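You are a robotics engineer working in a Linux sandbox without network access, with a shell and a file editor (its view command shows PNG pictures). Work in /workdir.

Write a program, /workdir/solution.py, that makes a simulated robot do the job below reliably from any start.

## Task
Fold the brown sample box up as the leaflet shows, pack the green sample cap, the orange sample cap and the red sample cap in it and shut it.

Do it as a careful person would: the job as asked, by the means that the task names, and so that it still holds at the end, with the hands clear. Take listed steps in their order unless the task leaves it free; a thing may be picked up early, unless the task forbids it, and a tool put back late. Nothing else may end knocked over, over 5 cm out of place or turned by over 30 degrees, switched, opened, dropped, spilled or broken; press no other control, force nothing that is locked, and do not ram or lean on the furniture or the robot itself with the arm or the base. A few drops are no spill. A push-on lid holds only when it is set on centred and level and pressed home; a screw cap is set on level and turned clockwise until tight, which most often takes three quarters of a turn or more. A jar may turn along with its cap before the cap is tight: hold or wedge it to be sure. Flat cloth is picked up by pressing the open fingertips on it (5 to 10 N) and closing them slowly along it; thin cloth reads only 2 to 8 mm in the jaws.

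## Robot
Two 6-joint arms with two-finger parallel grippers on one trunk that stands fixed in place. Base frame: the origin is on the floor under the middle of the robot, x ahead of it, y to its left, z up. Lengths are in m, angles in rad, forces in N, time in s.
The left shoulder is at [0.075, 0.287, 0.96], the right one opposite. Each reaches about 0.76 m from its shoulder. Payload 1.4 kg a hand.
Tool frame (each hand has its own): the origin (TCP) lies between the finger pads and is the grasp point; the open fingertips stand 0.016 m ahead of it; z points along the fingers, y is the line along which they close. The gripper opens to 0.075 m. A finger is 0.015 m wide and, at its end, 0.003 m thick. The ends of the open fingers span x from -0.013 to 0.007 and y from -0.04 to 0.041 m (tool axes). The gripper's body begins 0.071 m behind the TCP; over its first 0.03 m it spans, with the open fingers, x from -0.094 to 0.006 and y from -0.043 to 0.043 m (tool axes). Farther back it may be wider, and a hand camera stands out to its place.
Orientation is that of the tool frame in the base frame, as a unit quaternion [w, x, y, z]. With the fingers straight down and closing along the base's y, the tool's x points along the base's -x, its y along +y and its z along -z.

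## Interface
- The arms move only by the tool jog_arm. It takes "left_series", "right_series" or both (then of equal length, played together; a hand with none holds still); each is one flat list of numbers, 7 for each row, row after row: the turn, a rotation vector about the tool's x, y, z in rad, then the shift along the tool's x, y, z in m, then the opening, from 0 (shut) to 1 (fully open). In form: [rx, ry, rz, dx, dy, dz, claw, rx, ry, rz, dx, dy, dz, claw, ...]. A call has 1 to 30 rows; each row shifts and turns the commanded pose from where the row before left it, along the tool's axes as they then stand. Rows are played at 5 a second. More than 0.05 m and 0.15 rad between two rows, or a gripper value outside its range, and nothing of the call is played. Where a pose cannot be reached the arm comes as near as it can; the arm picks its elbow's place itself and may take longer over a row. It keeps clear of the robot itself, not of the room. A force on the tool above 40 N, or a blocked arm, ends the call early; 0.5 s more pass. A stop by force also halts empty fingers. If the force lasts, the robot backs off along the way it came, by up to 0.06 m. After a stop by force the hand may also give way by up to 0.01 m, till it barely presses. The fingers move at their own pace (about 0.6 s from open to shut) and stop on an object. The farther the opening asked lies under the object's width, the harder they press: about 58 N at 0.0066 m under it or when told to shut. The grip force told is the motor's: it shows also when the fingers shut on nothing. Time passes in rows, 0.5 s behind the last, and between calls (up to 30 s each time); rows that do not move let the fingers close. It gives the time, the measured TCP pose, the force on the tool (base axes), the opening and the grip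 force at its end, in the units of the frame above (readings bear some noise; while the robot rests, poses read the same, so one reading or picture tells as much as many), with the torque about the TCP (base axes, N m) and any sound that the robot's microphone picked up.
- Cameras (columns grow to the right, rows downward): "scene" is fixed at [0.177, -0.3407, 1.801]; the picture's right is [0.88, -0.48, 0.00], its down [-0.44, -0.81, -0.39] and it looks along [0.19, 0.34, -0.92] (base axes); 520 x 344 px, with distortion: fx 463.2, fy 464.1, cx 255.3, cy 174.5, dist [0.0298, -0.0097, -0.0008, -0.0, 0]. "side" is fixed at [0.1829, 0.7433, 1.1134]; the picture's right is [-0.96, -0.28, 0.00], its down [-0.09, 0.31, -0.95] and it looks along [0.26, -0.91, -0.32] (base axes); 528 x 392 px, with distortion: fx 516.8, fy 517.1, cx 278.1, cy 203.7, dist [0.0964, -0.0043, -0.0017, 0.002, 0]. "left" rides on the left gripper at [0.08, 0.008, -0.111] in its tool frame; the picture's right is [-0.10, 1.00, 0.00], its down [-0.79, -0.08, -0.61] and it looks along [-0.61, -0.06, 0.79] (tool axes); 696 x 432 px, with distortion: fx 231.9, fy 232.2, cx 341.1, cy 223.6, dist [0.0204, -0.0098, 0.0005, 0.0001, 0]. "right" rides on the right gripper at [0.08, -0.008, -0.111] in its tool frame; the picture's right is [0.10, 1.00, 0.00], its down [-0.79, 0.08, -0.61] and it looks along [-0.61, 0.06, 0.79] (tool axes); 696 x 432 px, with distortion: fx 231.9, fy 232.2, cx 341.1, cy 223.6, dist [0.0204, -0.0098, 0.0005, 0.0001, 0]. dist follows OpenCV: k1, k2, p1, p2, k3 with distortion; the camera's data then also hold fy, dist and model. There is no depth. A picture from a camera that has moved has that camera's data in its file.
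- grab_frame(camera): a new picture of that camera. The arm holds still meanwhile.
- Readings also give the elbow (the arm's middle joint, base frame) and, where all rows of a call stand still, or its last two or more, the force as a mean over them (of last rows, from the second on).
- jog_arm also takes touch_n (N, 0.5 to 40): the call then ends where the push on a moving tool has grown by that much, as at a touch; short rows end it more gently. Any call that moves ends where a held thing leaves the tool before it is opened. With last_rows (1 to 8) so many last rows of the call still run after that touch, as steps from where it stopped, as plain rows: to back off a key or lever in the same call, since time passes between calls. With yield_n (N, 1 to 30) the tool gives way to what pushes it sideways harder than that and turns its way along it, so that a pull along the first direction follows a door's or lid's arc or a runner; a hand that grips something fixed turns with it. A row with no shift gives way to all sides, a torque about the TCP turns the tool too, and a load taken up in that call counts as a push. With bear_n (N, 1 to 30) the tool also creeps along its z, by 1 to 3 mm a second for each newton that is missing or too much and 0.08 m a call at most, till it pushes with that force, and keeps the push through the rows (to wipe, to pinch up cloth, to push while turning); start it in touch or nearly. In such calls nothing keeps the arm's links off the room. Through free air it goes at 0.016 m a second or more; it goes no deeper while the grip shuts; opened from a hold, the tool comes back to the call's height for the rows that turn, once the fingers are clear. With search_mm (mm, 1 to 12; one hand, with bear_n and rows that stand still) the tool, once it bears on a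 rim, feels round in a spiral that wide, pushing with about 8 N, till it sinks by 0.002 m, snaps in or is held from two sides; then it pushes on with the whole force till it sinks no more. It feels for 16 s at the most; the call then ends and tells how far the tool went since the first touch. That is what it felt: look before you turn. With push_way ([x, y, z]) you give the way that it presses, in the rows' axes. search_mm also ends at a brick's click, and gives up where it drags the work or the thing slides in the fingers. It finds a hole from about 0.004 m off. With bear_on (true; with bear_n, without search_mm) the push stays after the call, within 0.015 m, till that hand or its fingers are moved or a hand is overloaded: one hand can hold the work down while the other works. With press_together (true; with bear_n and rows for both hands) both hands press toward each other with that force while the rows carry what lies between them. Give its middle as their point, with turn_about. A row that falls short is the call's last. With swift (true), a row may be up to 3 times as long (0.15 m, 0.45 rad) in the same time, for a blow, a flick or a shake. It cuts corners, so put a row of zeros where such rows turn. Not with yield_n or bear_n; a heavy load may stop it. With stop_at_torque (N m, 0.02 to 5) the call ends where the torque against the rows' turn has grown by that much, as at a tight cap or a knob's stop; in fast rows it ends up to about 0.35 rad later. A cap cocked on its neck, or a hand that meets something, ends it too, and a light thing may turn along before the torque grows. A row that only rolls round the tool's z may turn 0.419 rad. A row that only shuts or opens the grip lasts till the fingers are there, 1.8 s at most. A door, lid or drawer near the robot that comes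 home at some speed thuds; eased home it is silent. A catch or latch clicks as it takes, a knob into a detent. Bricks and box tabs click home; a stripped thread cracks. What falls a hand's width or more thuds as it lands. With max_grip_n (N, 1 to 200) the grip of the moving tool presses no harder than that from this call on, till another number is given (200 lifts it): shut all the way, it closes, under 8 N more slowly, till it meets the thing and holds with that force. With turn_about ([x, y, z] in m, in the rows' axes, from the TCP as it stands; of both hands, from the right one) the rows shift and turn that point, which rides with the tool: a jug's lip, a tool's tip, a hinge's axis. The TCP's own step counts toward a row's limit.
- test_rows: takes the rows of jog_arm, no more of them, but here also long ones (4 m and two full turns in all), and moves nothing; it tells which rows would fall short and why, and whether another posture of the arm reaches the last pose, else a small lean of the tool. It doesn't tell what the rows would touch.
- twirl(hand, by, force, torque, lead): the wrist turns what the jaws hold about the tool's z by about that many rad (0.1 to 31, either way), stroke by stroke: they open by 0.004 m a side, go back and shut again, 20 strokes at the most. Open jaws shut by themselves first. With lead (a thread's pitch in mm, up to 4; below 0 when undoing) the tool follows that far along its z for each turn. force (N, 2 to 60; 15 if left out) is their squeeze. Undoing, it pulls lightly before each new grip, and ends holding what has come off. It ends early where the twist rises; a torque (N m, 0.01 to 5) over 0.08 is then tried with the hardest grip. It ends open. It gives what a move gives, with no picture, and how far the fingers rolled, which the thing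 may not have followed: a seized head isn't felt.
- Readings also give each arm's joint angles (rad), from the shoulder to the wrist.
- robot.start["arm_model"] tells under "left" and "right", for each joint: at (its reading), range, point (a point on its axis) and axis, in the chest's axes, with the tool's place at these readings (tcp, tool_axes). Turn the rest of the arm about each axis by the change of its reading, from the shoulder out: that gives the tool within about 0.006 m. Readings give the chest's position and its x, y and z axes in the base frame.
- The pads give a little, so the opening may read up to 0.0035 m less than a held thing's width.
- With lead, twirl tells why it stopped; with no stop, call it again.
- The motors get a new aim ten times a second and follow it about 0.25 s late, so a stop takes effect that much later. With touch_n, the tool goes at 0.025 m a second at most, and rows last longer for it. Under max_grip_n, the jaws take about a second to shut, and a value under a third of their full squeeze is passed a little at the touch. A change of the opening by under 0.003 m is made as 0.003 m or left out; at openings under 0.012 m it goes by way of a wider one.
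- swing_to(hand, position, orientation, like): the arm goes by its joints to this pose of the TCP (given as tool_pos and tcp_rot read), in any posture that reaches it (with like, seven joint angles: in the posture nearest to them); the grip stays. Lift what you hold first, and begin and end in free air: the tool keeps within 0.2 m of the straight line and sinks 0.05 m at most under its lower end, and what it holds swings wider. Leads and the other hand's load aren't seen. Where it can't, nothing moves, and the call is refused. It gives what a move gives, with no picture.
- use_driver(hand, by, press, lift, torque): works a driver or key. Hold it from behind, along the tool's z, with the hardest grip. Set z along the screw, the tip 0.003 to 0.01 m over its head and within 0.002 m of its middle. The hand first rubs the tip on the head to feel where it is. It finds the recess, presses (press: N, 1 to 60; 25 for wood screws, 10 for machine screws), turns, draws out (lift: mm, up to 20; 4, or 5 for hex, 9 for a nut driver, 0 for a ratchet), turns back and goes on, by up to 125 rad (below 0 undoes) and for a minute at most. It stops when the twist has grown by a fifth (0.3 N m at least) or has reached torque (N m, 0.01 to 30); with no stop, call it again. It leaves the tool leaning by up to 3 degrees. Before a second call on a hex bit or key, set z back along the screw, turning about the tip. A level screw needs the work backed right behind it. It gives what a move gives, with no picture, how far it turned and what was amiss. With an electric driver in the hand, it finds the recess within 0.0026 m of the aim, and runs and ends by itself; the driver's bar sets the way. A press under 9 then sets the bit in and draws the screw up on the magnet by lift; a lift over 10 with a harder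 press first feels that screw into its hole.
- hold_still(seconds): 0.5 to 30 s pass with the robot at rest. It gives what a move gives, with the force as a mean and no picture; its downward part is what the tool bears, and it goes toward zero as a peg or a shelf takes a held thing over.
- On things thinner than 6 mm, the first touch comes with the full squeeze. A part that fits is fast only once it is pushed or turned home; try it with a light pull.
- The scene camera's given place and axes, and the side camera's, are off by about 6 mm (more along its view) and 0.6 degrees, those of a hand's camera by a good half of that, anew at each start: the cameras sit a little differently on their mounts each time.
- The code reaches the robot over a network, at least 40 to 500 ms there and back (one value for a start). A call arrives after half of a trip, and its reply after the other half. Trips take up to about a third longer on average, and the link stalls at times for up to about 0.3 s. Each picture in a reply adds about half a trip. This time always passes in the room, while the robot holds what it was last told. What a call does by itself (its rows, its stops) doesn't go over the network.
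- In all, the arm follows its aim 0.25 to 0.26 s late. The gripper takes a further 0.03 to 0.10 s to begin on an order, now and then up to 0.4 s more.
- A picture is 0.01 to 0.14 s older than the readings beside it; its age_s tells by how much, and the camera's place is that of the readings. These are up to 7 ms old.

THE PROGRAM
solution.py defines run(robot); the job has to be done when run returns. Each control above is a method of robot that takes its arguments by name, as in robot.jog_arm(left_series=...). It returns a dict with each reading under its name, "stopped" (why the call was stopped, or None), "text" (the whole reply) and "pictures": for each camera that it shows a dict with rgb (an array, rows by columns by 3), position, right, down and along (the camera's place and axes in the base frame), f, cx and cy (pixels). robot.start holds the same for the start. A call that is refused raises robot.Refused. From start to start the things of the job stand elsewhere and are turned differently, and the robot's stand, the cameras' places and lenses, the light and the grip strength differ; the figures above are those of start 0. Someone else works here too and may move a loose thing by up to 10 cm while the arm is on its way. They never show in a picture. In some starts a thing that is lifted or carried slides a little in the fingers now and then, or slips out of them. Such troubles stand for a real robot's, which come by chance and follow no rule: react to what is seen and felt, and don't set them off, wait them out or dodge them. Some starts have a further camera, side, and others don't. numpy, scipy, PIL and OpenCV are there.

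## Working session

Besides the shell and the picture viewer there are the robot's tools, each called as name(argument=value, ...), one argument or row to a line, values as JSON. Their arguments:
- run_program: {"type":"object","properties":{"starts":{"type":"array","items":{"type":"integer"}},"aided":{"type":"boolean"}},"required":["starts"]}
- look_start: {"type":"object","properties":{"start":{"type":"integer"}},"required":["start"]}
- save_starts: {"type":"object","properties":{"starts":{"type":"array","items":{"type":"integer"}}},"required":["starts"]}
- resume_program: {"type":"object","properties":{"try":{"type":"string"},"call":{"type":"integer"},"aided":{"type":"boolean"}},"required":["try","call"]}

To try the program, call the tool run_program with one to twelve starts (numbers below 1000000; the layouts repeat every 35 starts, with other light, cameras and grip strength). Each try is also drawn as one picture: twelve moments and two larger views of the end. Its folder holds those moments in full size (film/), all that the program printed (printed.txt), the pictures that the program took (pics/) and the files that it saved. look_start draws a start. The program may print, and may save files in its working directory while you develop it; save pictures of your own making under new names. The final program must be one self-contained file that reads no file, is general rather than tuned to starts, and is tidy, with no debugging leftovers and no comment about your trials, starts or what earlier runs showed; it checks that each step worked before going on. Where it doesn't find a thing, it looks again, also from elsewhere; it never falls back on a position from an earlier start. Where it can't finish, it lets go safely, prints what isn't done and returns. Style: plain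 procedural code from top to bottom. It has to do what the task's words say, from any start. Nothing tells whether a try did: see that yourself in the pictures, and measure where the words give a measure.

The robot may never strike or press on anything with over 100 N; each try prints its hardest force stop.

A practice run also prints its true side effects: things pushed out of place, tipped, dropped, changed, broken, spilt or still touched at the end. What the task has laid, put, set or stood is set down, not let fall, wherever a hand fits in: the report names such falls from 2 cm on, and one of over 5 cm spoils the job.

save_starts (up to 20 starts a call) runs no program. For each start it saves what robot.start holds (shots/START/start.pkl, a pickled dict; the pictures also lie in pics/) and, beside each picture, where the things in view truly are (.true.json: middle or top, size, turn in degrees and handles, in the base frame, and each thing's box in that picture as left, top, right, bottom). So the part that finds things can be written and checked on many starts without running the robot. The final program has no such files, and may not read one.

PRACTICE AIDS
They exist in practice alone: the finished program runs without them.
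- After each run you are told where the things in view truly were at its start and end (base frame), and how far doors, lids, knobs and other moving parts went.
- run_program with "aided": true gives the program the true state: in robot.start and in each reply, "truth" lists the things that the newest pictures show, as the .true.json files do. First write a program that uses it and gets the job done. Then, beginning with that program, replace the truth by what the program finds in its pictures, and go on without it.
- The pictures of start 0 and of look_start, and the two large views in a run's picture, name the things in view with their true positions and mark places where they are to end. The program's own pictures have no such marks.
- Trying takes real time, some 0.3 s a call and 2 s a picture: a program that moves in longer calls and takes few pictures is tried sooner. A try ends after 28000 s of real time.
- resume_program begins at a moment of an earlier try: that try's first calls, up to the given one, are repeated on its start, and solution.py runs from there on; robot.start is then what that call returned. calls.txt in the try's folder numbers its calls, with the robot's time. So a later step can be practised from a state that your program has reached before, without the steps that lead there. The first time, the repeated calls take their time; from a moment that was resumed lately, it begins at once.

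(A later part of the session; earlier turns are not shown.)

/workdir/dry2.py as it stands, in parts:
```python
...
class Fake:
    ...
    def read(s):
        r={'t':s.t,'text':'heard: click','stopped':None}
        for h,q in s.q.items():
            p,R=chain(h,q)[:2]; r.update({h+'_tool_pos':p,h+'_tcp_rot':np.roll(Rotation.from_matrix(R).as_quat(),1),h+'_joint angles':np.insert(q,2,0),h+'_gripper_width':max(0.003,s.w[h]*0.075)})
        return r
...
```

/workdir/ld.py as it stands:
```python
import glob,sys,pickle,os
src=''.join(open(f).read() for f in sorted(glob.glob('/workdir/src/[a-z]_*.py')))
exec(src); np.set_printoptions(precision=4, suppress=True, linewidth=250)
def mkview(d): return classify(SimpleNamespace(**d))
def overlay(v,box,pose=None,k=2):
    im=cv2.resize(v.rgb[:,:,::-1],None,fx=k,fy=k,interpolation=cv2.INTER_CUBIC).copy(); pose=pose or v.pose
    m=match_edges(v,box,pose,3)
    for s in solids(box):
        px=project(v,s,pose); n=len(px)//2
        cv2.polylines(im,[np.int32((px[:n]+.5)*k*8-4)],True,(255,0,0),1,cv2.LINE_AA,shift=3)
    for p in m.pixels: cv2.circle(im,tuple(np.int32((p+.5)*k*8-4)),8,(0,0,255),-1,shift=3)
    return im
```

```bash
cd /workdir; ./sv.sh 065_start37 065_start14 065_start19 065_start23 065_start64 065_start32 065_start43
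```

```text
== 065_start37

0 t0 step finding the things
36 t67 step the sides cap:green cap:red | drag: 325,26,285@67 | drag: 386,5,218@77 | drag: 395,39,193@87 | pinch:LS3@98 | pinch:LS20@110 | fold:LS89 LFE-15 LBE-13@124 | carry: 394,-65,166@135 | pinch:RS6@147 | pinch:RS20@159 | fold:RS87 RFE-12 RBE-14@173
173 t327 step the ears | fold_ear:LFE87@192 | fold_ear:LBE79(86)@210 | carry:LBE87 391,32,194@220 | fold_ear:RFE89@239 | fold_ear:RBE61(86)@258
258 t525 step the front wall | carry:RBE87 386,-49,98@269 | pinch:@281 | pinch:WT1@293 | pinch:WT8@305 | pinch:RBE88(85) WT16@317 | raise_front:FW50 WT22(18)@336 <!! 690.7 ['stopped in row 2 (right hand): the held thing left the tool; the commanded pose is now the measured one']> <!! 700.4 ['heard: click, click']> | roll_front:LFE87(90) RFE87(90) FW88 WT77(88) IW91@366
366 t720 step the back wall cap:green cap:green | carry_cap:WT89@392 | carry: 365,-53,98@403 | raise_lid:RBE88 BW43@428
428 t857 step the wings and the flap | carry: 374,-35,134@439 | carry: 378,6,225@450 | fold_on_lid:BW40 LW89@467 | carry: 367,-137,135@478 | fold_on_lid:RBE88(86) RW91@495 | carry: 371,-43,86@506 | fold_on_lid:LF57@525
525 t1072 step packing the caps | carry: 364,-52,98@535 cap:green | carry_cap:@550 cap:orange | carry_cap:@565 cap:red | carry_cap:@580 cap:green <green cap: the fingers don't get down beside it> <green cap: it doesn't get down to its place> <green cap: it isn't where it was> <green cap: it isn't where it was> <green cap: it isn't where it was> <green cap: it isn't where it was> <green cap: it isn't where it was> <Stopped: couldn't move the green cap. Not done: packing the caps, shutting the lid.>
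674 t1300 end
== 065_start14

0 t0 step finding the things
36 t66 step the sides cap:green cap:orange cap:red | drag: 287,-8,341@79 | drag: 318,20,275@89 | drag: 369,-14,211@99 | drag: 409,39,195@109 | pinch:@120 | pinch:LS4@132 | pinch:LS20@144 | fold:LS90 LFE-18 LBE-17@157 | carry: 412,-34,166@168 | pinch:RS22@180 | fold:RS89 RFE-15 RBE-16@194
194 t362 step the ears | fold_ear:LFE90(87)@213 | fold_ear:LFE87 LBE71(85)@232 | carry:LBE87 410,37,194@243 | fold_ear:RFE88@262 | fold_ear:RBE59(86)@281
281 t562 step the front wall | carry:RBE87 340,-49,98@292 | pinch:@304 | pinch:@316 | pinch:WT3@328 | pinch:WT14@338 | raise_front:FW49 WT22(16)@357 <!! 720.0 ['stopped in row 2 (right hand): the held thing left the tool; the commanded pose is now the measured one']> <!! 722.3 ['stopped in row 2 (right hand): the held thing left the tool; the commanded pose is now the measured one']> <!! 731.2 ['heard: click, click']> | roll_front:FW88 WT89(92) IW91(87)@388
388 t750 step the back wall cap:green <!! 775.1 ["left hand out of reach, approached as far as the arm can: row 7 (row 7: the arm would meet the robot's body; short by 0> <green cap: a move was cut short (None)> <!! 776.0 ["left hand out of reach, approached as far as the arm can: row 1 (row 1: the arm would meet the robot's body; short by 0> cap:green | carry_cap:RFE87(90)@429 | carry:LFE87(90) 364,-139,98@440 | raise_lid:BW40@465
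465 t909 step the wings and the flap | carry:lid3 383,20,224@476 | fold_on_lid:LW89@494 | carry: 371,-118,134@505 | fold_on_lid:RW88@523 | carry: 369,-41,86@534 | fold_on_lid:BW35 LF61@553
553 t1104 step packing the caps | carry: 360,-141,98@564 cap:green <green cap: it isn't where it was> | carry_cap:RS92(90)@592 cap:orange | carry_cap:@607 cap:red | carry_cap:RBE88(86)@622 cap:green | carry_cap:@644 cap:green | carry_cap:@664 <Stopped: the caps don't all lie in the box. Not done: packing the caps, shutting the lid.>
673 t1297 end
== 065_start19

0 t0 step finding the things
36 t62 step the sides cap:green cap:orange cap:red | drag: 284,16,349@79 | drag: 311,42,286@89 | drag: 367,39,217@99 | drag: 402,40,192@109 | pinch:LS5@121 | pinch:LS21@133 | fold:LS91(88) LFE-17 LBE-14@147 | carry: 395,-34,166@158 | pinch:RS21@170 | fold:RS90 RFE-14 RBE-15@184
184 t327 step the ears | fold_ear:LFE86@203 | fold_ear:LS90 LBE87@222 | carry: 394,37,194@233 | fold_ear:RFE87@252 | fold_ear:LS91(88) RBE83(86)@271
271 t519 step the front wall cap:red | carry:LS90 RBE87 378,16,99@293 | pinch:@305 | pinch:WT7@317 | pinch:WT10@327 | pinch:WT19@338 | raise_front:RS91(88) FW48 WT25(21)@357 <!! 691.4 ['stopped in row 2 (right hand): the held thing left the tool; the commanded pose is now the measured one']> <!! 700.6 ['heard: click, click']> | roll_front:RS91 LFE87(90) RBE88(85) FW89 WT87 IW-0(90)@388
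388 t719 step the back wall cap:green cap:green cap:red | carry_cap:RFE87(90) IW91@425 | carry:RS92(89) 367,-40,99@436 | raise_lid:RBE88 BW42@461
461 t868 step the wings and the flap | carry: 373,-29,137@472 | carry:RS91 384,10,225@483 | fold_on_lid:LW89@501 | carry: 365,-20,135@512 | fold_on_lid:BW38 RW89@530 | carry:RS92(89) RBE88(86) 371,-0,86@541 | fold_on_lid:LF57@560
560 t1073 step packing the caps | carry: 363,-41,98@571 cap:orange <orange cap: it isn't where it was> | carry_cap:@596 cap:green | carry_cap:@611 cap:red | carry_cap:lid3@626
628 t1185 step shutting the lid | close_lid:RBE88 BW88 lid90(95) LF84@658 <The box is folded, packed and shut.>
659 t1248 end
== 065_start23

0 t0 step finding the things
36 t62 step the sides cap:green cap:orange cap:red | drag: 334,21,356@79 | drag: 371,64,287@89 | drag: 428,49,220@99 | drag: 422,33,195@109 | pinch:@121 | pinch:LS22@133 | fold:LS90 LFE-16 LBE-16@147 | carry: 408,-34,167 ERR[-5.0, 1.0, -0.1]@158 | pinch:RS21 ERR[-6.0, 1.0, -0.0]@170 | fold:RS88 RFE-14 RBE-16 ERR[-5.0, 2.0, 0.0]@184
184 t329 step the ears | fold_ear:LFE89 ERR[-5.0, 1.0, 0.2]@203 | fold_ear:LBE87(85) ERR[-5.0, 0.0, 0.1]@222 | carry:LBE87 413,34,194@233 | fold_ear:RFE88@252 | fold_ear:RBE79(86)@271
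271 t518 step the front wall | carry:RBE87 416,49,138@282 | carry: 420,52,98@293 | pinch:WT2@303 | pinch:LBE87(84) WT11@315 | pinch:WT17@327 | raise_front:FW46 WT24(19)@346 <!! 670.5 ['stopped in row 2 (right hand): the held thing left the tool; the commanded pose is now the measured one']> <!! 680.1 ['heard: click, click']> | roll_front:LFE87(90) FW88 WT92(88) IW91@377
377 t698 step the back wall cap:green cap:green | carry_cap:RFE87(90) RBE88(85) WT89@403 | carry:RBE88 368,3,98@414 | raise_lid:LBE87 BW43@439
439 t825 step the wings and the flap | carry: 371,2,137@450 | carry: 382,15,225@461 | fold_on_lid:LW90@479 | carry: 369,-21,135 ERR[-5.0, -0.0, -0.1]@490 | fold_on_lid:BW38 RW89@508 | carry: 375,-3,85@519 | fold_on_lid:LF57@538
538 t1029 step packing the caps | carry: 363,-2,97@549 cap:red | carry_cap:@563 cap:green | carry_cap:@578 cap:orange | carry_cap:@593
595 t1127 step shutting the lid | close_lid:RS92(90) BW87 lid91(96) LF84@625 <The box is folded, packed and shut.>
626 t1190 end
== 065_start64

0 t0 step finding the things
36 t64 step the sides cap:green cap:orange | drag: 331,-53,38@67 | drag: 383,-75,108@77 | drag: 425,-32,175@87 | drag: 409,40,196@97 | pinch:LS6@109 | pinch:LS26@121 | fold:LS90 LFE-16 LBE-16@135 | carry: 409,-65,166@146 | pinch:@158 | pinch:@168 | pinch:RS19@180 | fold:RS89 RFE-13 RBE-15@193
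193 t346 step the ears | fold_ear:LFE88@212 | fold_ear:LBE87@230 | carry: 411,34,194@241 | fold_ear:RFE88@260 | fold_ear:RBE87@279
279 t537 step the front wall | carry: 415,-13,137@290 | carry: 420,-50,98@301 | pinch:WT9@313 | pinch:WT15@325 | raise_front:FW48 WT23(18)@344 <!! 675.5 ['stopped in row 2 (right hand): the held thing left the tool; the commanded pose is now the measured one']> <!! 684.8 ['heard: click, click']> | roll_front:RFE87(90) RBE88(85) FW88 WT87(91) IW-0(88)@374
374 t703 step the back wall cap:green cap:green <green cap: the fingers don't get down beside it> | carry_cap:WT89 IW91(88)@413 | carry:LFE87(90) 362,-50,99@423 | raise_lid:RBE88 BW44@448
448 t847 step the wings and the flap | carry: 364,-33,138@459 | carry: 379,11,225@470 | fold_on_lid:LW90@488 | carry: 367,-134,135@499 | fold_on_lid:RBE88(86) RW89@517 | carry: 369,0,86@528 | fold_on_lid:LF52(55)@547
547 t1055 step packing the caps | carry: 364,-50,98@558 cap:orange | carry_cap:@573 cap:green | carry_cap:LF53@588 cap:red | carry_cap:@603
605 t1156 step shutting the lid | close_lid:RBE88 BW87 lid91(96) LF84@635 <The box is folded, packed and shut.>
636 t1218 end
== 065_start32

0 t0 step finding the things
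36 t62 step the sides cap:green cap:orange cap:red | drag: 382,0,333@79 | drag: 374,28,278@89 | drag: 418,27,277@99 | drag: 481,-9,214@109 | drag: 406,41,196@119 | pinch:@130 | pinch:LS5@142 | pinch:LS23@154 | fold:LS88 LFE-14 LBE-14@168 | carry: 407,-35,166@179 | pinch:@191 | pinch:RS11@203 | pinch:RS22@213 | fold:RS88 RFE-14 RBE-15@227
227 t391 step the ears | fold_ear:LFE88@246 | fold_ear:LBE87@265 | carry: 410,34,194@276 | fold_ear:RFE89(86)@295 | fold_ear:RFE87 RBE87@314
314 t584 step the front wall | carry: 420,-48,98@325 | pinch:WT5@337 | pinch:WT12@348 | pinch:@360 | pinch:WT16@372 | raise_front:FW47 WT24(20)@391 <!! 737.8 ['stopped in row 2 (right hand): the held thing left the tool; the commanded pose is now the measured one']> <!! 760.4 ['heard: click, click']> | roll_front:RFE87(90) FW87 WT88(94) IW-0(85)@423
423 t767 step the back wall cap:green cap:green | carry_cap:IW91(85)@448 | raise_lid:LFE87(90) BW42@473
473 t874 step the wings and the flap | carry: 414,-26,136@484 | carry: 415,-10,189@494 | carry: 416,11,225@505 | fold_on_lid:LW90@523 | carry: 415,-4,170@534 | carry: 416,-19,135@545 | fold_on_lid:BW36 RW90@563 | carry: 413,-0,86@573 | fold_on_lid:BW40 LF48(54)@592
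592 t1112 step packing the caps | carry: 417,-49,98@603 cap:green | carry_cap:@618 cap:orange | carry_cap:RS92(90)@632 cap:red | carry_cap:@647 cap:green | carry_cap:@670 cap:green <!! 1289.6 ['heard: thud, thud, thud']> <Stopped: the box can't be made out in the pictures. Not done: packing the caps, shutting the lid.>
698 t1300 end
== 065_start43

0 t0 step finding the things
36 t68 step the sides cap:green cap:orange cap:red | drag: 347,47,246@78 | drag: 372,18,195@88 | drag: 418,37,194@98 | pinch:LS5@110 | pinch:LS22@122 | fold:LS90 LFE-15 LBE-13@136 | carry: 411,-36,166 ERR[-5.0, 0.0, 0.2]@147 | pinch:RS21 ERR[-5.0, 1.0, -0.0]@158 | fold:RS88 RFE-14 RBE-15@172
172 t329 step the ears | fold_ear:LFE87@191 | fold_ear:LBE79(86)@210 | carry:LBE87 409,33,195@220 | fold_ear:RFE88@239 | fold_ear:RBE87@257
257 t528 step the front wall | carry: 340,10,97@268 | pinch:@280 | pinch:@292 | pinch:WT2@303 | pinch:WT9@315 | pinch:WT16@327 | raise_front:FW50 WT21(16)@345 <!! 710.1 ['stopped in row 2 (right hand): the held thing left the tool; the commanded pose is now the measured one']> <!! 712.6 ['stopped in row 2 (right hand): the held thing left the tool; the commanded pose is now the measured one']> <!! 722.7 ['heard: click, click']> | roll_front:LFE87(90) RBE87(85) FW88 WT97(90) IW91@377
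377 t742 step the back wall cap:green cap:green <!! 774.9 ["stopped in row 14 (right hand): the arm was blocked (arm near the robot's body); the commanded pose is now the measured> <green cap: a move was cut short (stopped in row 14 (right hand): the arm was blocked (arm near the robot's body); the comman> <!! 790.8 ["left hand out of reach, approached as far as the arm can: row 1 (row 1: the arm would meet the robot's body; short by 0> <green cap: a move was cut short (None)> <!! 803.4 ["right hand out of reach, approached as far as the arm can: row 11 (row 11: the arm would meet the robot's body; short b> <green cap: a move was cut short (None)> <!! 814.1 ["left hand out of reach, approached as far as the arm can: row 13 (row 13: the arm would meet the robot's body; short by> <green cap: a move was cut short (None)> <!! 825.8 ["right hand out of reach, approached as far as the arm can: row 14 (row 14: the arm would meet the robot's body; short b> <green cap: a move was cut short (None)> <!! 836.5 ["right hand out of reach, approached as far as the arm can: row 9 (row 9: the arm would meet the robot's body; short by > <green cap: a move was cut short (None)> <!! 847.0 ["left hand out of reach, approached as far as the arm can: row 13 (row 13: the arm would meet the robot's body; short by> <green cap: a move was cut short (None)> <Stopped: couldn't move the green cap. Not done: the back wall, the wings and the flap, packing the caps, shutting the lid.>
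445 t858 end
```

```bash
cd /workdir && for s in 37 32; do echo == $s; sed -n '/step packing/,$p' runs/065_start$s/out.txt | cut -c1-190 | head -75; done
```

```text
== 37
## state 525 t1072 real2094 step packing the caps
come:3           t1076 r[-2 105 82] e[-2 3 0] w30 F[-4 3 -0] l[330 122 175] e[-1 -1 5] w0 F[-0 -4 1] RS89 LFE90 RFE90 RBE86 box[-2 1 -0.3]
hover:3          t1078 r[-0 102 53] e[-0 -0 1] w30 F[-1 0 1] RS89 LFE90 RFE90 RBE86 box[-2 1 -0.3]
take:3           t1079 r[2 101 23] e[2 -1 1] w30 F[-0 -1 1] RS89 LFE90 RFE90 RBE86 box[-2 1 -0.3]
take:4           t1081 r[2 101 21] e[2 -1 -1] w2 F[0 -1 2] RS89 LFE90 RFE90 RBE86 box[-2 0 -0.0]
carry_stroke:17  t1084 r[-32 106 23] e[0 -0 -1] w2 F[3 -1 -2] RS89 LFE90 RFE90 RBE86 box[-14 8 12.2] z3 tilt0
leave:2          t1086 r[3 98 74] e[3 -4 -0] w30 F[1 1 -2] RS89 LFE90 RFE90 RBE86 box[-2 1 0.5]
rise:5           t1087 r[3 98 166] e[3 -4 -2] w30 F[1 1 -1] RS89 LFE90 RFE90 RBE86 box[-2 1 0.5]
survey:12        t1092 l[179 27 195] e[-6 -1 -3] w0 F[3 3 -2] r[-110 68 201] e[1 -3 3] w0 F[1 -4 2] RS89 LFE90 RFE90 RBE86 box[-2 1 0.5]
  measure v86 hits518 share0.96 0.3s LS90 RS91 LFE86(90) RFE86(90) LBE87 RBE88(86) FW90 WT89 IW91 BW43 LF57 LW88 RW91
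SURVEY 0.364 -0.052 98.4 LS90 RS91 LFE86(90) RFE86(90) LBE87 RBE88(86) FW90 WT89 IW91 BW43 LF57 LW88 RW91 box[-1 0 0.1]
## state 535 t1092 real2137 survey
MOVE CAP green [ 0.2715 -0.2838] -> [ 0.3071 -0.0711]
come:3           t1094 r[-216 128 90] e[0 3 1] w75 F[-0 -0 2] l[360 41 176] e[-2 -1 6] w0 F[-1 -3 1] RS89 LFE90 RFE90 RBE86 box[-1 0 0.2]
carry_cap:3      t1096 r[-217 124 79] e[-1 -2 -0] w75 F[0 -0 2] RS89 LFE90 RFE90 RBE86 box[-1 0 0.2]
  cap green 1 [ 0.2753 -0.2889] [ 8.3 -2.4]
carry_cap:8      t1098 r[-222 121 35] e[0 -1 0] w75 F[1 -0 2] RS89 LFE90 RFE90 RBE86 box[-1 0 0.2]
carry_cap:9      t1099 r[-224 123 34] e[-2 1 -1] w75 F[0 -1 1] RS89 LFE90 RFE90 RBE86 box[-1 0 0.2]
carry_cap:10     t1101 r[-222 121 9] e[0 -1 -0] w75 F[-0 -1 2] RS89 LFE90 RFE90 RBE86 box[-1 0 0.2]
carry_cap:13     t1104 r[-221 121 8] e[0 -1 -1] w56 F[-0 -1 2] RS89 LFE90 RFE90 RBE86 box[-1 0 0.2]
carry_cap:15     t1108 r[-11 62 63] e[-0 3 -0] w56 F[-3 4 0] RS89 LFE90 RFE90 RBE86 box[-1 0 0.1]
carry_cap:17     t1110 r[-11 60 63] e[0 1 0] w56 F[-3 4 -0] RS89 LFE90 RFE90 RBE86 box[-1 0 0.1]
carry_cap:18     t1112 r[-11 59 11] e[-0 0 0] w56 F[-0 -0 3] RS89 LFE90 RFE90 RBE86 box[-1 0 0.2]
carry_cap:23     t1115 r[-8 54 91] e[3 -5 -0] w66 F[-1 -0 -2] RS89 LFE90 RFE90 RBE86 box[-1 0 0.1]
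## state 546 t1115 real2185 cap
rise:5           t1116 r[-9 53 165] e[2 -6 -1] w66 F[-1 1 -2] RS89 LFE90 RFE90 RBE86 box[-1 0 0.1]
survey:12        t1119 l[179 28 192] e[-6 1 -4] w0 F[2 3 -2] r[-111 69 198] e[0 -2 2] w0 F[1 -3 2] RS89 LFE90 RFE90 RBE86 box[-1 0 0.1]
  measure v89 hits513 share0.97 0.4s LS90 RS91 LFE86(90) RFE86(90) LBE87 RBE88(86) FW90 WT89 IW91 BW43 LF57 LW89 RW91
SURVEY 0.364 -0.051 98.3 LS90 RS91 LFE86(90) RFE86(90) LBE87 RBE88(86) FW90 WT89 IW91 BW43 LF57 LW89 RW91 box[-1 -0 0.2]
## state 550 t1119 real2197 survey
MOVE CAP orange [ 0.2813 -0.3979] -> [ 0.3602 -0.0276]
come:3           t1122 r[-331 133 89] e[0 1 -0] w75 F[-0 1 1] l[360 42 176] e[-2 -0 6] w0 F[-1 -4 1] RS89 LFE90 RFE90 RBE86 box[-1 -0 0.1]
carry_cap:3      t1124 r[-336 132 78] e[-5 0 -1] w75 F[0 -0 2] RS89 LFE90 RFE90 RBE86 box[-1 -0 0.1]
  cap orange 1 [ 0.2825 -0.3964] [9.5 0.1]
carry_cap:8      t1126 r[-331 132 34] e[-2 2 -1] w75 F[-1 0 2] RS89 LFE90 RFE90 RBE86 box[-1 -0 0.2]
carry_cap:9      t1127 r[-330 131 34] e[-1 1 -1] w75 F[-2 -2 -1] RS89 LFE90 RFE90 RBE86 box[-1 -0 0.2]
carry_cap:10     t1129 r[-330 129 9] e[-1 -1 -0] w75 F[-1 -0 2] RS89 LFE90 RFE90 RBE86 box[-1 -0 0.2]
carry_cap:13     t1132 r[-329 130 8] e[1 -0 -1] w56 F[-1 -0 2] RS89 LFE90 RFE90 RBE86 box[-1 -0 0.2]
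carry_cap:15     t1136 r[26 -0 66] e[2 -0 3] w56 F[-3 5 0] RS89 LFE90 RFE90 RBE86 box[-1 0 0.2]
carry_cap:17     t1138 r[24 -1 64] e[-0 -1 1] w56 F[-1 1 1] RS89 LFE90 RFE90 RBE86 box[-1 0 0.2]
carry_cap:18     t1140 r[23 1 12] e[-1 1 1] w56 F[-0 -1 4] RS89 LFE90 RFE90 RBE86 box[-1 -0 0.0]
carry_cap:23     t1142 r[26 -3 87] e[2 -3 -4] w66 F[0 -0 -1] RS89 LFE90 RFE90 RBE86 box[-1 -0 0.0]
## state 561 t1142 real2242 cap
rise:5           t1144 r[25 -5 163] e[1 -5 -3] w66 F[-0 0 -1] RS89 LFE90 RFE90 RBE86 box[-1 -0 0.2]
survey:12        t1146 l[178 29 194] e[-7 1 -3] w0 F[3 3 -2] r[-111 68 198] e[-0 -3 2] w0 F[1 -3 1] RS89 LFE90 RFE90 RBE86 box[-1 -0 -0.1]
  measure v92 hits520 share0.97 0.4s LS90 RS91 LFE85(90) RFE86(90) LBE87 RBE88(86) FW90 WT89 IW91 BW42 LF57 LW89 RW91
SURVEY 0.364 -0.052 98.4 LS90 RS91 LFE85(90) RFE86(90) LBE87 RBE88(86) FW90 WT89 IW91 BW42 LF57 LW89 RW91 box[-1 -0 -0.1]
## state 565 t1146 real2252 survey
MOVE CAP red [ 0.4319 -0.405 ] -> [ 0.4236 -0.0538]
come:3           t1150 r[-359 -14 86] e[1 2 -3] w75 F[1 6 -0] l[361 42 176] e[-1 0 6] w0 F[-1 -3 1] RS89 LFE90 RFE90 RBE86 RW90 box[-1 -0 0.1]
carry_cap:3      t1151 r[-364 -15 77] e[-5 1 -2] w75 F[-0 0 2] RS89 LFE90 RFE90 RBE86 RW90 box[-1 -0 0.1]
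  cap red 1 [ 0.432 -0.404] [10.1  3.4]
carry_cap:8      t1153 r[-363 -15 34] e[-5 1 -1] w75 F[-0 -1 2] RS89 LFE90 RFE90 RBE86 RW90 box[-1 -0 0.1]
carry_cap:9      t1154 r[-359 -14 31] e[0 3 -4] w75 F[-2 -4 -1] RS89 LFE90 RFE90 RBE86 RW90 box[-1 -0 0.1]
carry_cap:10     t1156 r[-360 -17 11] e[-2 -0 2] w75 F[-0 -0 2] RS89 LFE90 RFE90 RBE86 RW90 box[-1 -0 0.1]
carry_cap:13     t1159 r[-359 -15 7] e[-0 1 -2] w56 F[-0 1 2] RS89 LFE90 RFE90 RBE86 RW90 box[-1 -0 0.1]
carry_cap:15     t1164 r[-9 -58 64] e[2 1 1] w56 F[-3 6 0] RS89 LFE90 RFE90 RBE86 RW90 box[-1 -0 0.2]
carry_cap:17     t1165 r[-10 -58 64] e[1 1 1] w56 F[-3 7 -1] RS89 LFE90 RFE90 RBE86 RW90 box[-1 -0 0.2]
carry_cap:18     t1168 r[-10 -57 11] e[1 2 0] w56 F[0 -0 4] RS89 LFE90 RFE90 RBE86 RW90 box[-1 -0 -0.0]
carry_cap:23     t1170 r[-7 -65 89] e[4 -6 -2] w67 F[1 1 -1] RS89 LFE90 RFE90 RBE86 RW90 box[-1 -0 0.2]
## state 576 t1170 real2298 cap
rise:5           t1171 r[-7 -68 139] e[4 -9 3] w67 F[-0 0 -2] RS89 LFE90 RFE90 RBE86 RW90 box[-1 -0 0.2]
survey:12        t1173 l[178 27 194] e[-7 -1 -2] w0 F[2 3 -2] r[-113 71 201] e[-2 -1 5] w0 F[1 -3 1] RS89 LFE90 RFE90 RBE86 RW90 box[-1 -0 -0.1]
  measure v95 hits522 share0.97 0.4s LS90 RS91 LFE85(90) RFE85(90) LBE87 RBE88(86) FW90 WT89 IW91 BW42 LF57 LW89 RW91
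SURVEY 0.364 -0.052 98.4 LS90 RS91 LFE85(90) RFE85(90) LBE87 RBE88(86) FW90 WT89 IW91 BW42 LF57 LW89 RW91 box[-0 0 -0.1]
## state 580 t1173 real2307 survey
pack:9           t1177 r[0 -10 108] e[0 -0 -2] w75 F[-2 4 -1] l[363 42 176] e[1 1 6] w0 F[-1 -3 1] RS89 LFE90 RFE90 RBE86 RW90 box[-0 0 0.0]
rise:5           t1178 l[362 39 190] e[0 -3 4] w0 F[-1 -1 -1] RS89 LFE90 RFE90 RBE86 RW90 box[-0 0 0.0]
rise:5           t1180 r[2 -17 189] e[2 -7 3] w75 F[-2 -0 -2] RS89 LFE90 RFE90 RBE86 RW90 box[-0 0 0.2]
locate:6         t1182 l[349 25 195] e[0 1 -1] w75 F[2 3 -2] r[-227 107 199] e[-2 -1 3] w75 F[0 -3 1] RS89 LFE90 RFE90 RBE86 RW90 box[-0 0 -0.2]
  cap green 3 [ 0.2992 -0.0832] [-1.8 -9.7]
MOVE CAP green [ 0.2992 -0.0832] -> [ 0.3072 -0.0714]
come:3           t1187 r[-26 70 88] e[-4 2 -1] w75 F[-0 0 2] l[362 36 176] e[1 -6 6] w75 F[-2 -4 1] RS89 LFE90 RFE90 RBE86 RW90 box[-0 0 -0.1]
carry_cap:3      t1188 r[-23 68 77] e[-2 -1 -2] w75 F[0 -0 2] RS89 LFE90 RFE90 RBE86 RW90 box[-0 0 0.0]
  cap green 1 [ 0.2995 -0.0638] [-1.5  9.7]
== 32
## state 592 t1112 real2344 step packing the caps
come:3           t1116 r[-0 106 83] e[-0 4 1] w30 F[-5 4 -1] l[286 160 179] e[-2 -3 9] w0 F[-1 -3 2] RS90 LFE90 RFE90 WT93 IW86 LF54 box[-1 -0 0.0]
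hover:3          t1117 r[1 103 51] e[1 1 -1] w30 F[0 -1 2] RS90 LFE90 RFE90 WT93 IW86 LF54 box[-1 -0 0.0]
hover:4          t1118 r[-2 104 52] e[-2 2 -0] w30 F[-4 3 0] RS90 LFE90 RFE90 WT93 IW86 LF54 box[-1 -0 0.0]
take:3           t1120 r[1 102 22] e[1 0 0] w30 F[0 -0 2] RS90 LFE90 RFE90 WT93 IW86 LF54 box[-1 -0 0.0]
take:4           t1122 r[0 103 21] e[0 1 -1] w2 F[-1 1 2] RS90 LFE90 RFE90 WT93 IW86 LF54 box[-1 1 -0.2]
carry_stroke:17  t1125 r[-72 93 23] e[1 0 -1] w2 F[4 -2 -2] RS90 LFE90 RFE90 WT93 IW86 LF54 box[-51 -6 11.6] z3 tilt1
leave:2          t1127 r[7 91 78] e[7 -11 4] w30 F[0 1 -2] RS90 LFE90 RFE90 WT93 IW86 LF54 box[1 0 0.0]
rise:5           t1128 r[4 93 162] e[4 -9 3] w30 F[-1 -0 -1] RS90 LFE90 RFE90 WT93 IW86 LF54 box[1 0 0.0]
survey:12        t1132 l[177 27 187] e[-9 -2 -2] w0 F[3 4 -1] r[-112 67 195] e[-0 -3 6] w0 F[1 -4 2] RS90 LFE90 RFE90 WT93 IW86 LF54 box[1 0 0.0]
  measure v97 hits530 share0.95 0.3s LS90 RS92 LFE86(90) RFE86(90) LBE87 RBE87 FW89 WT89(93) IW91(86) BW39 LF48(54) LW90 RW91
SURVEY 0.417 -0.049 97.9 LS90 RS92 LFE86(90) RFE86(90) LBE87 RBE87 FW89 WT89(93) IW91(86) BW39 LF48(54) LW90 RW91 box[-0 -1 0.1]
## state 603 t1132 real2387 survey
MOVE CAP green [ 0.3404 -0.22  ] -> [ 0.3599 -0.0675]
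come:3           t1134 r[-158 100 87] e[2 1 -2] w75 F[1 1 2] l[364 98 180] e[-1 0 10] w0 F[-1 -3 1] RS90 LFE90 RFE90 WT93 IW86 LF54 box[-1 -1 -0.1]
carry_cap:3      t1136 r[-159 96 76] e[0 -3 -3] w75 F[1 -0 2] RS90 LFE90 RFE90 WT93 IW86 LF54 box[-0 -1 -0.0]
  cap green 1 [ 0.3407 -0.2193] [ 4.1 -0.6]
carry_cap:8      t1138 r[-158 99 32] e[1 0 -3] w75 F[0 -0 2] RS90 LFE90 RFE90 WT93 IW86 LF54 box[-0 -1 -0.0]
carry_cap:9      t1139 r[-159 98 37] e[-0 -1 2] w75 F[1 -2 -2] RS90 LFE90 RFE90 WT93 IW86 LF54 box[-0 -1 -0.0]
carry_cap:10     t1141 r[-159 98 8] e[-0 -1 -1] w75 F[1 -0 2] RS90 LFE90 RFE90 WT93 IW86 LF54 box[-0 -1 -0.0]
carry_cap:13     t1143 r[-159 98 8] e[-0 -1 -1] w56 F[1 0 3] RS90 LFE90 RFE90 WT93 IW86 LF54 box[-0 -1 -0.0]
carry_cap:15     t1148 r[-7 57 64] e[4 -2 1] w56 F[-3 5 0] RS90 LFE90 RFE90 WT93 IW86 LF54 box[-0 -1 0.1]
carry_cap:17     t1149 r[-10 58 65] e[1 -1 2] w56 F[-1 1 1] RS90 LFE90 RFE90 WT93 IW86 LF54 box[-0 -1 0.1]
carry_cap:18     t1152 r[-12 62 13] e[-1 3 2] w56 F[-0 -1 5] RS90 LFE90 RFE90 WT93 IW86 LF54 box[-0 -1 -0.0]
carry_cap:23     t1154 r[-11 56 88] e[0 -3 -3] w66 F[1 -0 -1] RS90 LFE90 RFE90 WT93 IW86 LF54 box[-0 -1 0.1]
## state 614 t1154 real2441 cap
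rise:5           t1156 r[-10 53 157] e[1 -6 -1] w66 F[-2 -1 -2] RS90 LFE90 RFE90 WT93 IW86 LF54 box[-0 -1 0.1]
survey:12        t1158 l[175 29 190] e[-11 0 2] w0 F[3 4 -1] r[-118 71 187] e[-6 1 -1] w0 F[1 -4 1] RS90 LFE90 RFE90 WT93 IW86 LF54 box[-0 -1 0.1]
  measure v100 hits532 share0.96 0.4s LS89 RS92 LFE86(90) RFE86(90) LBE87 RBE87 FW89 WT89(93) IW91(86) BW39 LF49(54) LW90 RW91
SURVEY 0.417 -0.049 97.8 LS89 RS92 LFE86(90) RFE86(90) LBE87 RBE87 FW89 WT89(93) IW91(86) BW39 LF49(54) LW90 RW91 box[-0 -1 0.2]
## state 618 t1158 real2451 survey
MOVE CAP orange [ 0.4743 -0.3876] -> [ 0.4138 -0.0248]
come:3           t1161 r[-347 -13 89] e[-3 -2 -0] w75 F[2 6 -0] l[361 96 179] e[-4 -3 9] w0 F[-1 -3 1] RS90 LFE90 RFE90 WT93 IW86 LF54 box[-0 -1 0.1]
carry_cap:3      t1163 r[-348 -9 77] e[-5 1 -2] w75 F[0 -0 2] RS90 LFE90 RFE90 WT93 IW86 LF54 box[-0 -1 0.1]
  cap orange 1 [ 0.4752 -0.3849] [5.6 1.8]
carry_cap:8      t1165 r[-342 -12 35] e[-1 0 0] w75 F[-1 -0 2] RS90 LFE90 RFE90 WT93 IW86 LF54 box[-0 -1 0.1]
carry_cap:10     t1166 r[-342 -12 8] e[-1 -0 -1] w75 F[-0 -0 2] RS90 LFE90 RFE90 WT93 IW86 LF54 box[-0 -1 0.1]
carry_cap:13     t1169 r[-342 -10 4] e[-1 2 -5] w57 F[-0 -0 2] RS90 LFE90 RFE90 WT93 IW86 LF54 box[-0 -1 0.1]
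carry_cap:15     t1174 r[28 1 63] e[4 1 0] w57 F[-4 7 -0] RS90 LFE90 RFE90 WT93 IW86 LF54 box[-0 -1 0.0]
carry_cap:17     t1175 r[22 -3 64] e[-2 -3 1] w57 F[-1 3 1] RS90 LFE90 RFE90 WT93 IW86 LF54 box[-0 -1 0.0]
carry_cap:18     t1177 r[21 2 10] e[-3 2 -1] w57 F[-0 -1 3] RS90 LFE90 RFE90 WT93 IW86 LF54 box[-0 -1 0.0]
carry_cap:23     t1180 r[25 -6 89] e[1 -6 -2] w66 F[-0 1 -2] RS90 LFE90 RFE90 WT93 IW86 LF54 box[-0 -1 0.0]
## state 628 t1180 real2503 cap
rise:5           t1181 r[25 -5 125] e[1 -5 -3] w66 F[-2 3 -2] RS90 LFE90 RFE90 WT93 IW86 LF54 box[-0 -1 0.0]
survey:12        t1184 l[176 30 185] e[-9 1 -3] w0 F[2 4 -1] r[-111 72 186] e[1 2 -2] w0 F[1 -4 1] RS90 LFE90 RFE90 WT93 IW86 LF54 box[-0 -1 0.2]
  measure v103 hits526 share0.96 0.4s LS90 RS92(90) LFE86(90) RFE86(90) LBE87 RBE87 FW89 WT89(93) IW91(86) BW39 LF49(54) LW90 RW91
SURVEY 0.417 -0.049 97.7 LS90 RS92(90) LFE86(90) RFE86(90) LBE87 RBE87 FW89 WT89(93) IW91(86) BW39 LF49(54) LW90 RW91 box[-0 -1 0.3]
## state 632 t1184 real2513 survey
MOVE CAP red [ 0.5909 -0.3895] -> [ 0.4765 -0.0516]
come:3           t1187 r[-363 -129 89] e[-2 -2 -0] w75 F[3 9 -0] l[363 99 177] e[-2 0 7] w0 F[-1 -3 2] RS90 LFE90 RFE90 WT93 IW86 LF54 RW90 box[-0 -1 0.2]
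carry_cap:3      t1188 r[-362 -121 67] e[-1 6 -12] w75 F[-0 -1 1] RS90 LFE90 RFE90 WT93 IW86 LF54 RW90 box[-0 -1 0.2]
  cap red 1 [ 0.5929 -0.387 ] [6.2 1.7]
carry_cap:8      t1190 r[-362 -125 31] e[-3 4 -4] w75 F[-0 -0 2] RS90 LFE90 RFE90 WT93 IW86 LF54 RW90 box[-0 -1 0.2]
carry_cap:9      t1191 r[-362 -127 32] e[-3 2 -3] w75 F[-2 -4 0] RS90 LFE90 RFE90 WT93 IW86 LF54 RW90 box[-0 -1 0.2]
carry_cap:10     t1193 r[-360 -131 9] e[-1 -1 0] w75 F[-0 -1 2] RS90 LFE90 RFE90 WT93 IW86 LF54 RW90 box[-0 -1 0.2]
carry_cap:13     t1196 r[-357 -129 6] e[2 0 -3] w57 F[-0 1 2] RS90 LFE90 RFE90 WT93 IW86 LF54 RW90 box[-0 -1 0.2]
carry_cap:15     t1200 r[-10 -60 68] e[1 -1 5] w57 F[-3 6 0] RS90 LFE90 RFE90 WT93 IW86 LF54 RW90 box[-0 -1 0.0]
carry_cap:17     t1202 r[-11 -58 61] e[-0 1 -2] w57 F[0 -1 2] RS90 LFE90 RFE90 WT93 IW86 LF54 RW90 box[-0 -1 0.2]
carry_cap:18     t1204 r[-11 -57 11] e[-0 2 0] w57 F[-0 -1 2] RS90 LFE90 RFE90 WT93 IW86 LF54 RW90 box[-0 -1 0.2]
carry_cap:23     t1206 r[-9 -65 91] e[2 -6 0] w66 F[-0 1 -2] RS90 LFE90 RFE90 WT93 IW86 LF54 RW90 box[-0 -1 0.0]
## state 643 t1206 real2562 cap
rise:5           t1207 r[-7 -66 159] e[4 -7 1] w66 F[0 0 -2] RS90 LFE90 RFE90 WT93 IW86 LF54 RW90 box[-0 -1 0.0]
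survey:12        t1210 l[177 28 186] e[-9 -2 -3] w0 F[2 4 -1] r[-110 70 191] e[2 0 3] w0 F[1 -4 1] RS90 LFE90 RFE90 WT93 IW86 LF54 RW90 box[-0 -1 0.3]
  measure v106 hits533 share0.97 0.4s LS90 RS92(90) LFE86(90) RFE85(90) LBE87 RBE88 FW89 WT89(93) IW91(86) BW39 LF49(54) LW90 RW91
SURVEY 0.417 -0.048 97.8 LS90 RS92(90) LFE86(90) RFE85(90) LBE87 RBE88 FW89 WT89(93) IW91(86) BW39 LF49(54) LW90 RW91 box[-1 -0 0.2]
## state 647 t1210 real2572 survey
pack:9           t1213 r[-3 -7 104] e[-3 3 -6] w75 F[-3 5 -1] l[365 98 179] e[0 -1 9] w0 F[-1 -3 1] RS90 LFE90 RFE90 WT93 IW86 LF54 RW90 box[-1 -0 0.1]
rise:5           t1214 r[2 -18 174] e[2 -8 -4] w75 F[-0 0 -1] RS90 LFE90 RFE90 WT93 IW86 LF54 RW90 box[-1 -0 -0.1]
locate:6         t1217 l[348 81 187] e[-4 1 -1] w75 F[2 4 -2] r[-223 153 191] e[0 -6 4] w75 F[0 -3 1] RS90 LFE90 RFE90 WT93 IW86 LF54 RW90 box[-1 -0 0.2]
  cap green 3 [ 0.3522 -0.0818] [ -0.4 -12.2]
MOVE CAP green [ 0.3522 -0.0818] -> [ 0.3604 -0.0667]
come:3           t1220 r[-28 77 87] e[-3 7 -2] w75 F[-2 3 0] l[363 91 180] e[-1 -8 10] w75 F[-2 -4 1] RS90 LFE90 RFE90 WT93 IW86 LF54 RW90 box[-1 -0 0.2]
carry_cap:3      t1222 r[-23 71 78] e[2 2 -1] w75 F[-1 -0 2] RS90 LFE90 RFE90 WT93 IW86 LF54 RW90 box[-1 -0 0.2]
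  cap green 1 [ 0.3503 -0.0614] [-2.4  8.3]
carry_cap:8      t1224 r[-5 72 33] e[-1 4 -2] w75 F[-2 1 1] RS90 LFE90 RFE90 WT93 IW86 LF54 RW90 box[-1 -0 0.2]
```

```bash
cd /workdir && sed -n '/state 647/,$p' runs/065_start32/out.txt | sed 's/RS90 LFE90.*RW90//' | cut -c1-170 | tail -n +9| head -60; cat > t2.py <<'E'
exec(open('ld.py').read())
ims=[]
for r,ns in(('37',(95,96,97)),('32',(106,107,108)),('19',(0,))):
    for n in ns:
        if n==0: continue
        d=pickle.load(open(f'runs/065_start{r}/views/{n:03d}.pkl','rb')); ims.append(d['rgb'][:,:,::-1])
cv2.imwrite('v/a.png',np.vstack([np.hstack(ims[:3]),np.hstack(ims[3:6])]))
E
python3 t2.py
```

```text
  cap green 1 [ 0.3503 -0.0614] [-2.4  8.3]
carry_cap:8      t1224 r[-5 72 33] e[-1 4 -2] w75 F[-2 1 1]  box[-1 -0 0.2]
carry_cap:9      t1225 r[-5 69 32] e[-1 0 -3] w75 F[-0 1 -1]  box[-1 -0 0.2]
carry_cap:10     t1227 r[-4 70 15] e[0 2 6] w75 F[-1 1 5]  box[-1 -1 -0.1]
carry_cap:13     t1233 r[-4 70 9] e[0 2 0] w59 F[0 -1 4]  box[-26 -2 -14.1]
carry_cap:15     t1241 r[-10 63 61] e[1 4 -2] w59 F[-2 5 -1]  box[-82 73 -95.3] z51 tilt0
carry_cap:17     t1242 r[-9 60 63] e[2 1 -0] w59 F[-2 5 -0]  box[-81 70 -95.1] z53 tilt0
carry_cap:18     t1244 r[-11 60 10] e[-0 1 -1] w59 F[1 0 1]  box[-84 70 -95.5]
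carry_cap:23     t1246 r[-8 50 95] e[3 -9 4] w66 F[0 1 -2]  box[-84 70 -95.5]
## state 666 t1246 real2669 cap
rise:5           t1247 r[-8 46 163] e[3 -13 5] w66 F[0 1 -1]  box[-84 70 -95.5]
survey:12        t1250 l[178 27 186] e[-7 -3 -2] w0 F[3 4 -2] r[-112 70 191] e[0 1 3] w0 F[2 -4 1]  box[-84 70 -95.4]
  measure v113 hits0 share0.00 0.3s LS90 RS92(90) LFE86(90) RFE85(90) LBE87 RBE88 FW89 WT89(93) IW91(86) BW39 LF49(54) LW90 RW91
  measure v113 hits222 share0.83 0.8s LS90 RS92(90) LFE86(90) RFE85(90) LBE87 RBE88 FW89 WT89(93) IW91(86) BW38 LF49(54) LW90 RW92
SURVEY 0.360 -0.142 2.3 LS90 RS92(90) LFE86(90) RFE85(90) LBE87 RBE88 FW89 WT89(93) IW91(86) BW38 LF49(54) LW90 RW92 box[-1 1 0.1]
## state 670 t1250 real2680 survey
pack:9           t1255 r[3 -11 110] e[3 -1 -0] w75 F[0 -1 2] l[-72 444 181] e[0 -1 11] w0 F[3 -1 1]  box[-1 1 0.1]
locate:6         t1259 l[-53 431 185] e[-0 -3 0] w75 F[-4 1 -2] r[-77 -144 190] e[-1 1 5] w75 F[3 1 1]  box[-1 1 0.1]
  cap green 3 [ 0.3553 -0.0623] [3.6 7.3]
MOVE CAP green [ 0.3553 -0.0623] -> [ 0.3469 -0.0832]
come:3           t1262 l[-8 75 81] e[-6 -5 -8] w75 F[-5 5 -1] r[-95 -194 174] e[3 1 4] w75 F[3 0 2]  box[-1 1 -0.0]
carry_cap:3      t1264 l[-6 70 74] e[-4 -10 -5] w75 F[-0 -0 2]  box[-1 1 -0.0]
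  cap green 1 [ 0.3596 -0.0677] [7.9 2. ]
carry_cap:8      t1266 l[-2 67 31] e[-5 -7 -4] w75 F[0 -0 2]  box[0 -1 0.4]
carry_cap:9      t1267 l[2 75 37] e[-0 1 2] w75 F[3 -5 -1]  box[0 -1 0.4]
carry_cap:10     t1269 l[4 69 12] e[2 -5 3] w75 F[0 -0 2]  box[0 -1 0.4]
carry_cap:13     t1275 l[3 71 6] e[0 -3 -3] w59 F[-1 2 2]  box[1 -3 0.4]
carry_cap:15     t1283 l[-9 57 64] e[2 -2 1] w59 F[-4 7 -1]  box[-81 74 -99.0] z58 tilt1
carry_cap:17     t1284 l[-8 52 64] e[3 -7 1] w59 F[3 -3 -1]  box[-79 70 -99.4] z56 tilt2
carry_cap:18     t1286 l[-17 57 11] e[-6 -2 0] w59 F[0 -1 1]  box[-86 69 -96.1] z5 tilt1
carry_cap:23     t1288 l[-10 54 89] e[1 -5 -2] w66 F[0 -1 -2]  box[-71 73 -92.9] z55 tilt28
## state 688 t1288 real2783 cap
  !! 1289.6 ['heard: thud, thud, thud']
rise:5           t1290 l[-12 56 158] e[-1 -3 3] w66 F[-5 9 -3]  box[-71 73 -92.9] z-584 tilt103
survey:12        t1294 l[-14 231 186] e[-4 -2 1] w0 F[4 -3 1] r[-17 -67 187] e[6 1 2] w0 F[-4 -1 -1]  box[-71 73 -92.9] z-592 tilt90
  measure v120 hits4 share0.01 0.3s LS90 RS92(90) LFE86(90) RFE85(90) LBE87 RBE88(85) FW89 WT89(93) IW91(86) BW38 LF49 LW90 RW92
  measure v120 hits6 share0.01 0.7s LS90 RS92(90) LFE86(90) RFE85(90) LBE87 RBE88(85) FW89 WT89(93) IW91(86) BW38 LF49 LW90 RW92
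survey:12        t1297 l[-14 231 227] e[-4 -1 2] w0 F[-1 0 -2] r[-20 -65 232] e[3 2 7] w0 F[0 -1 -2]  box[-71 73 -92.9] z-592 tilt90
  measure v122 hits6 share0.01 0.3s LS90 RS92(90) LFE86(90) RFE85(90) LBE87 RBE88(85) FW89 WT89(93) IW91(86) BW38 LF49 LW90 RW92
  measure v122 hits5 share0.01 0.7s LS90 RS92(90) LFE86(90) RFE85(90) LBE87 RBE88(85) FW89 WT89(93) IW91(86) BW38 LF49 LW90 RW92
survey:12        t1300 l[-13 231 262] e[-3 -1 -3] w0 F[-4 2 -3] r[-20 -66 265] e[3 1 -0] w0 F[-4 -1 -3]  box[-71 73 -92.9] z-592 tilt90
  measure v124 hits12 share0.02 0.3s LS90 RS92(90) LFE86(90) RFE85(90) LBE87 RBE88(85) FW89 WT89(93) IW91(86) BW38 LF49 LW90 RW92
  measure v124 hits5 share0.01 0.7s LS90 RS92(90) LFE86(90) RFE85(90) LBE87 RBE88(85) FW89 WT89(93) IW91(86) BW38 LF49 LW90 RW92
PRINT Stopped: the box can't be made out in the pictures. Not done: packing the caps, shutting the lid.
## state 698 t1300 real2824 end
```

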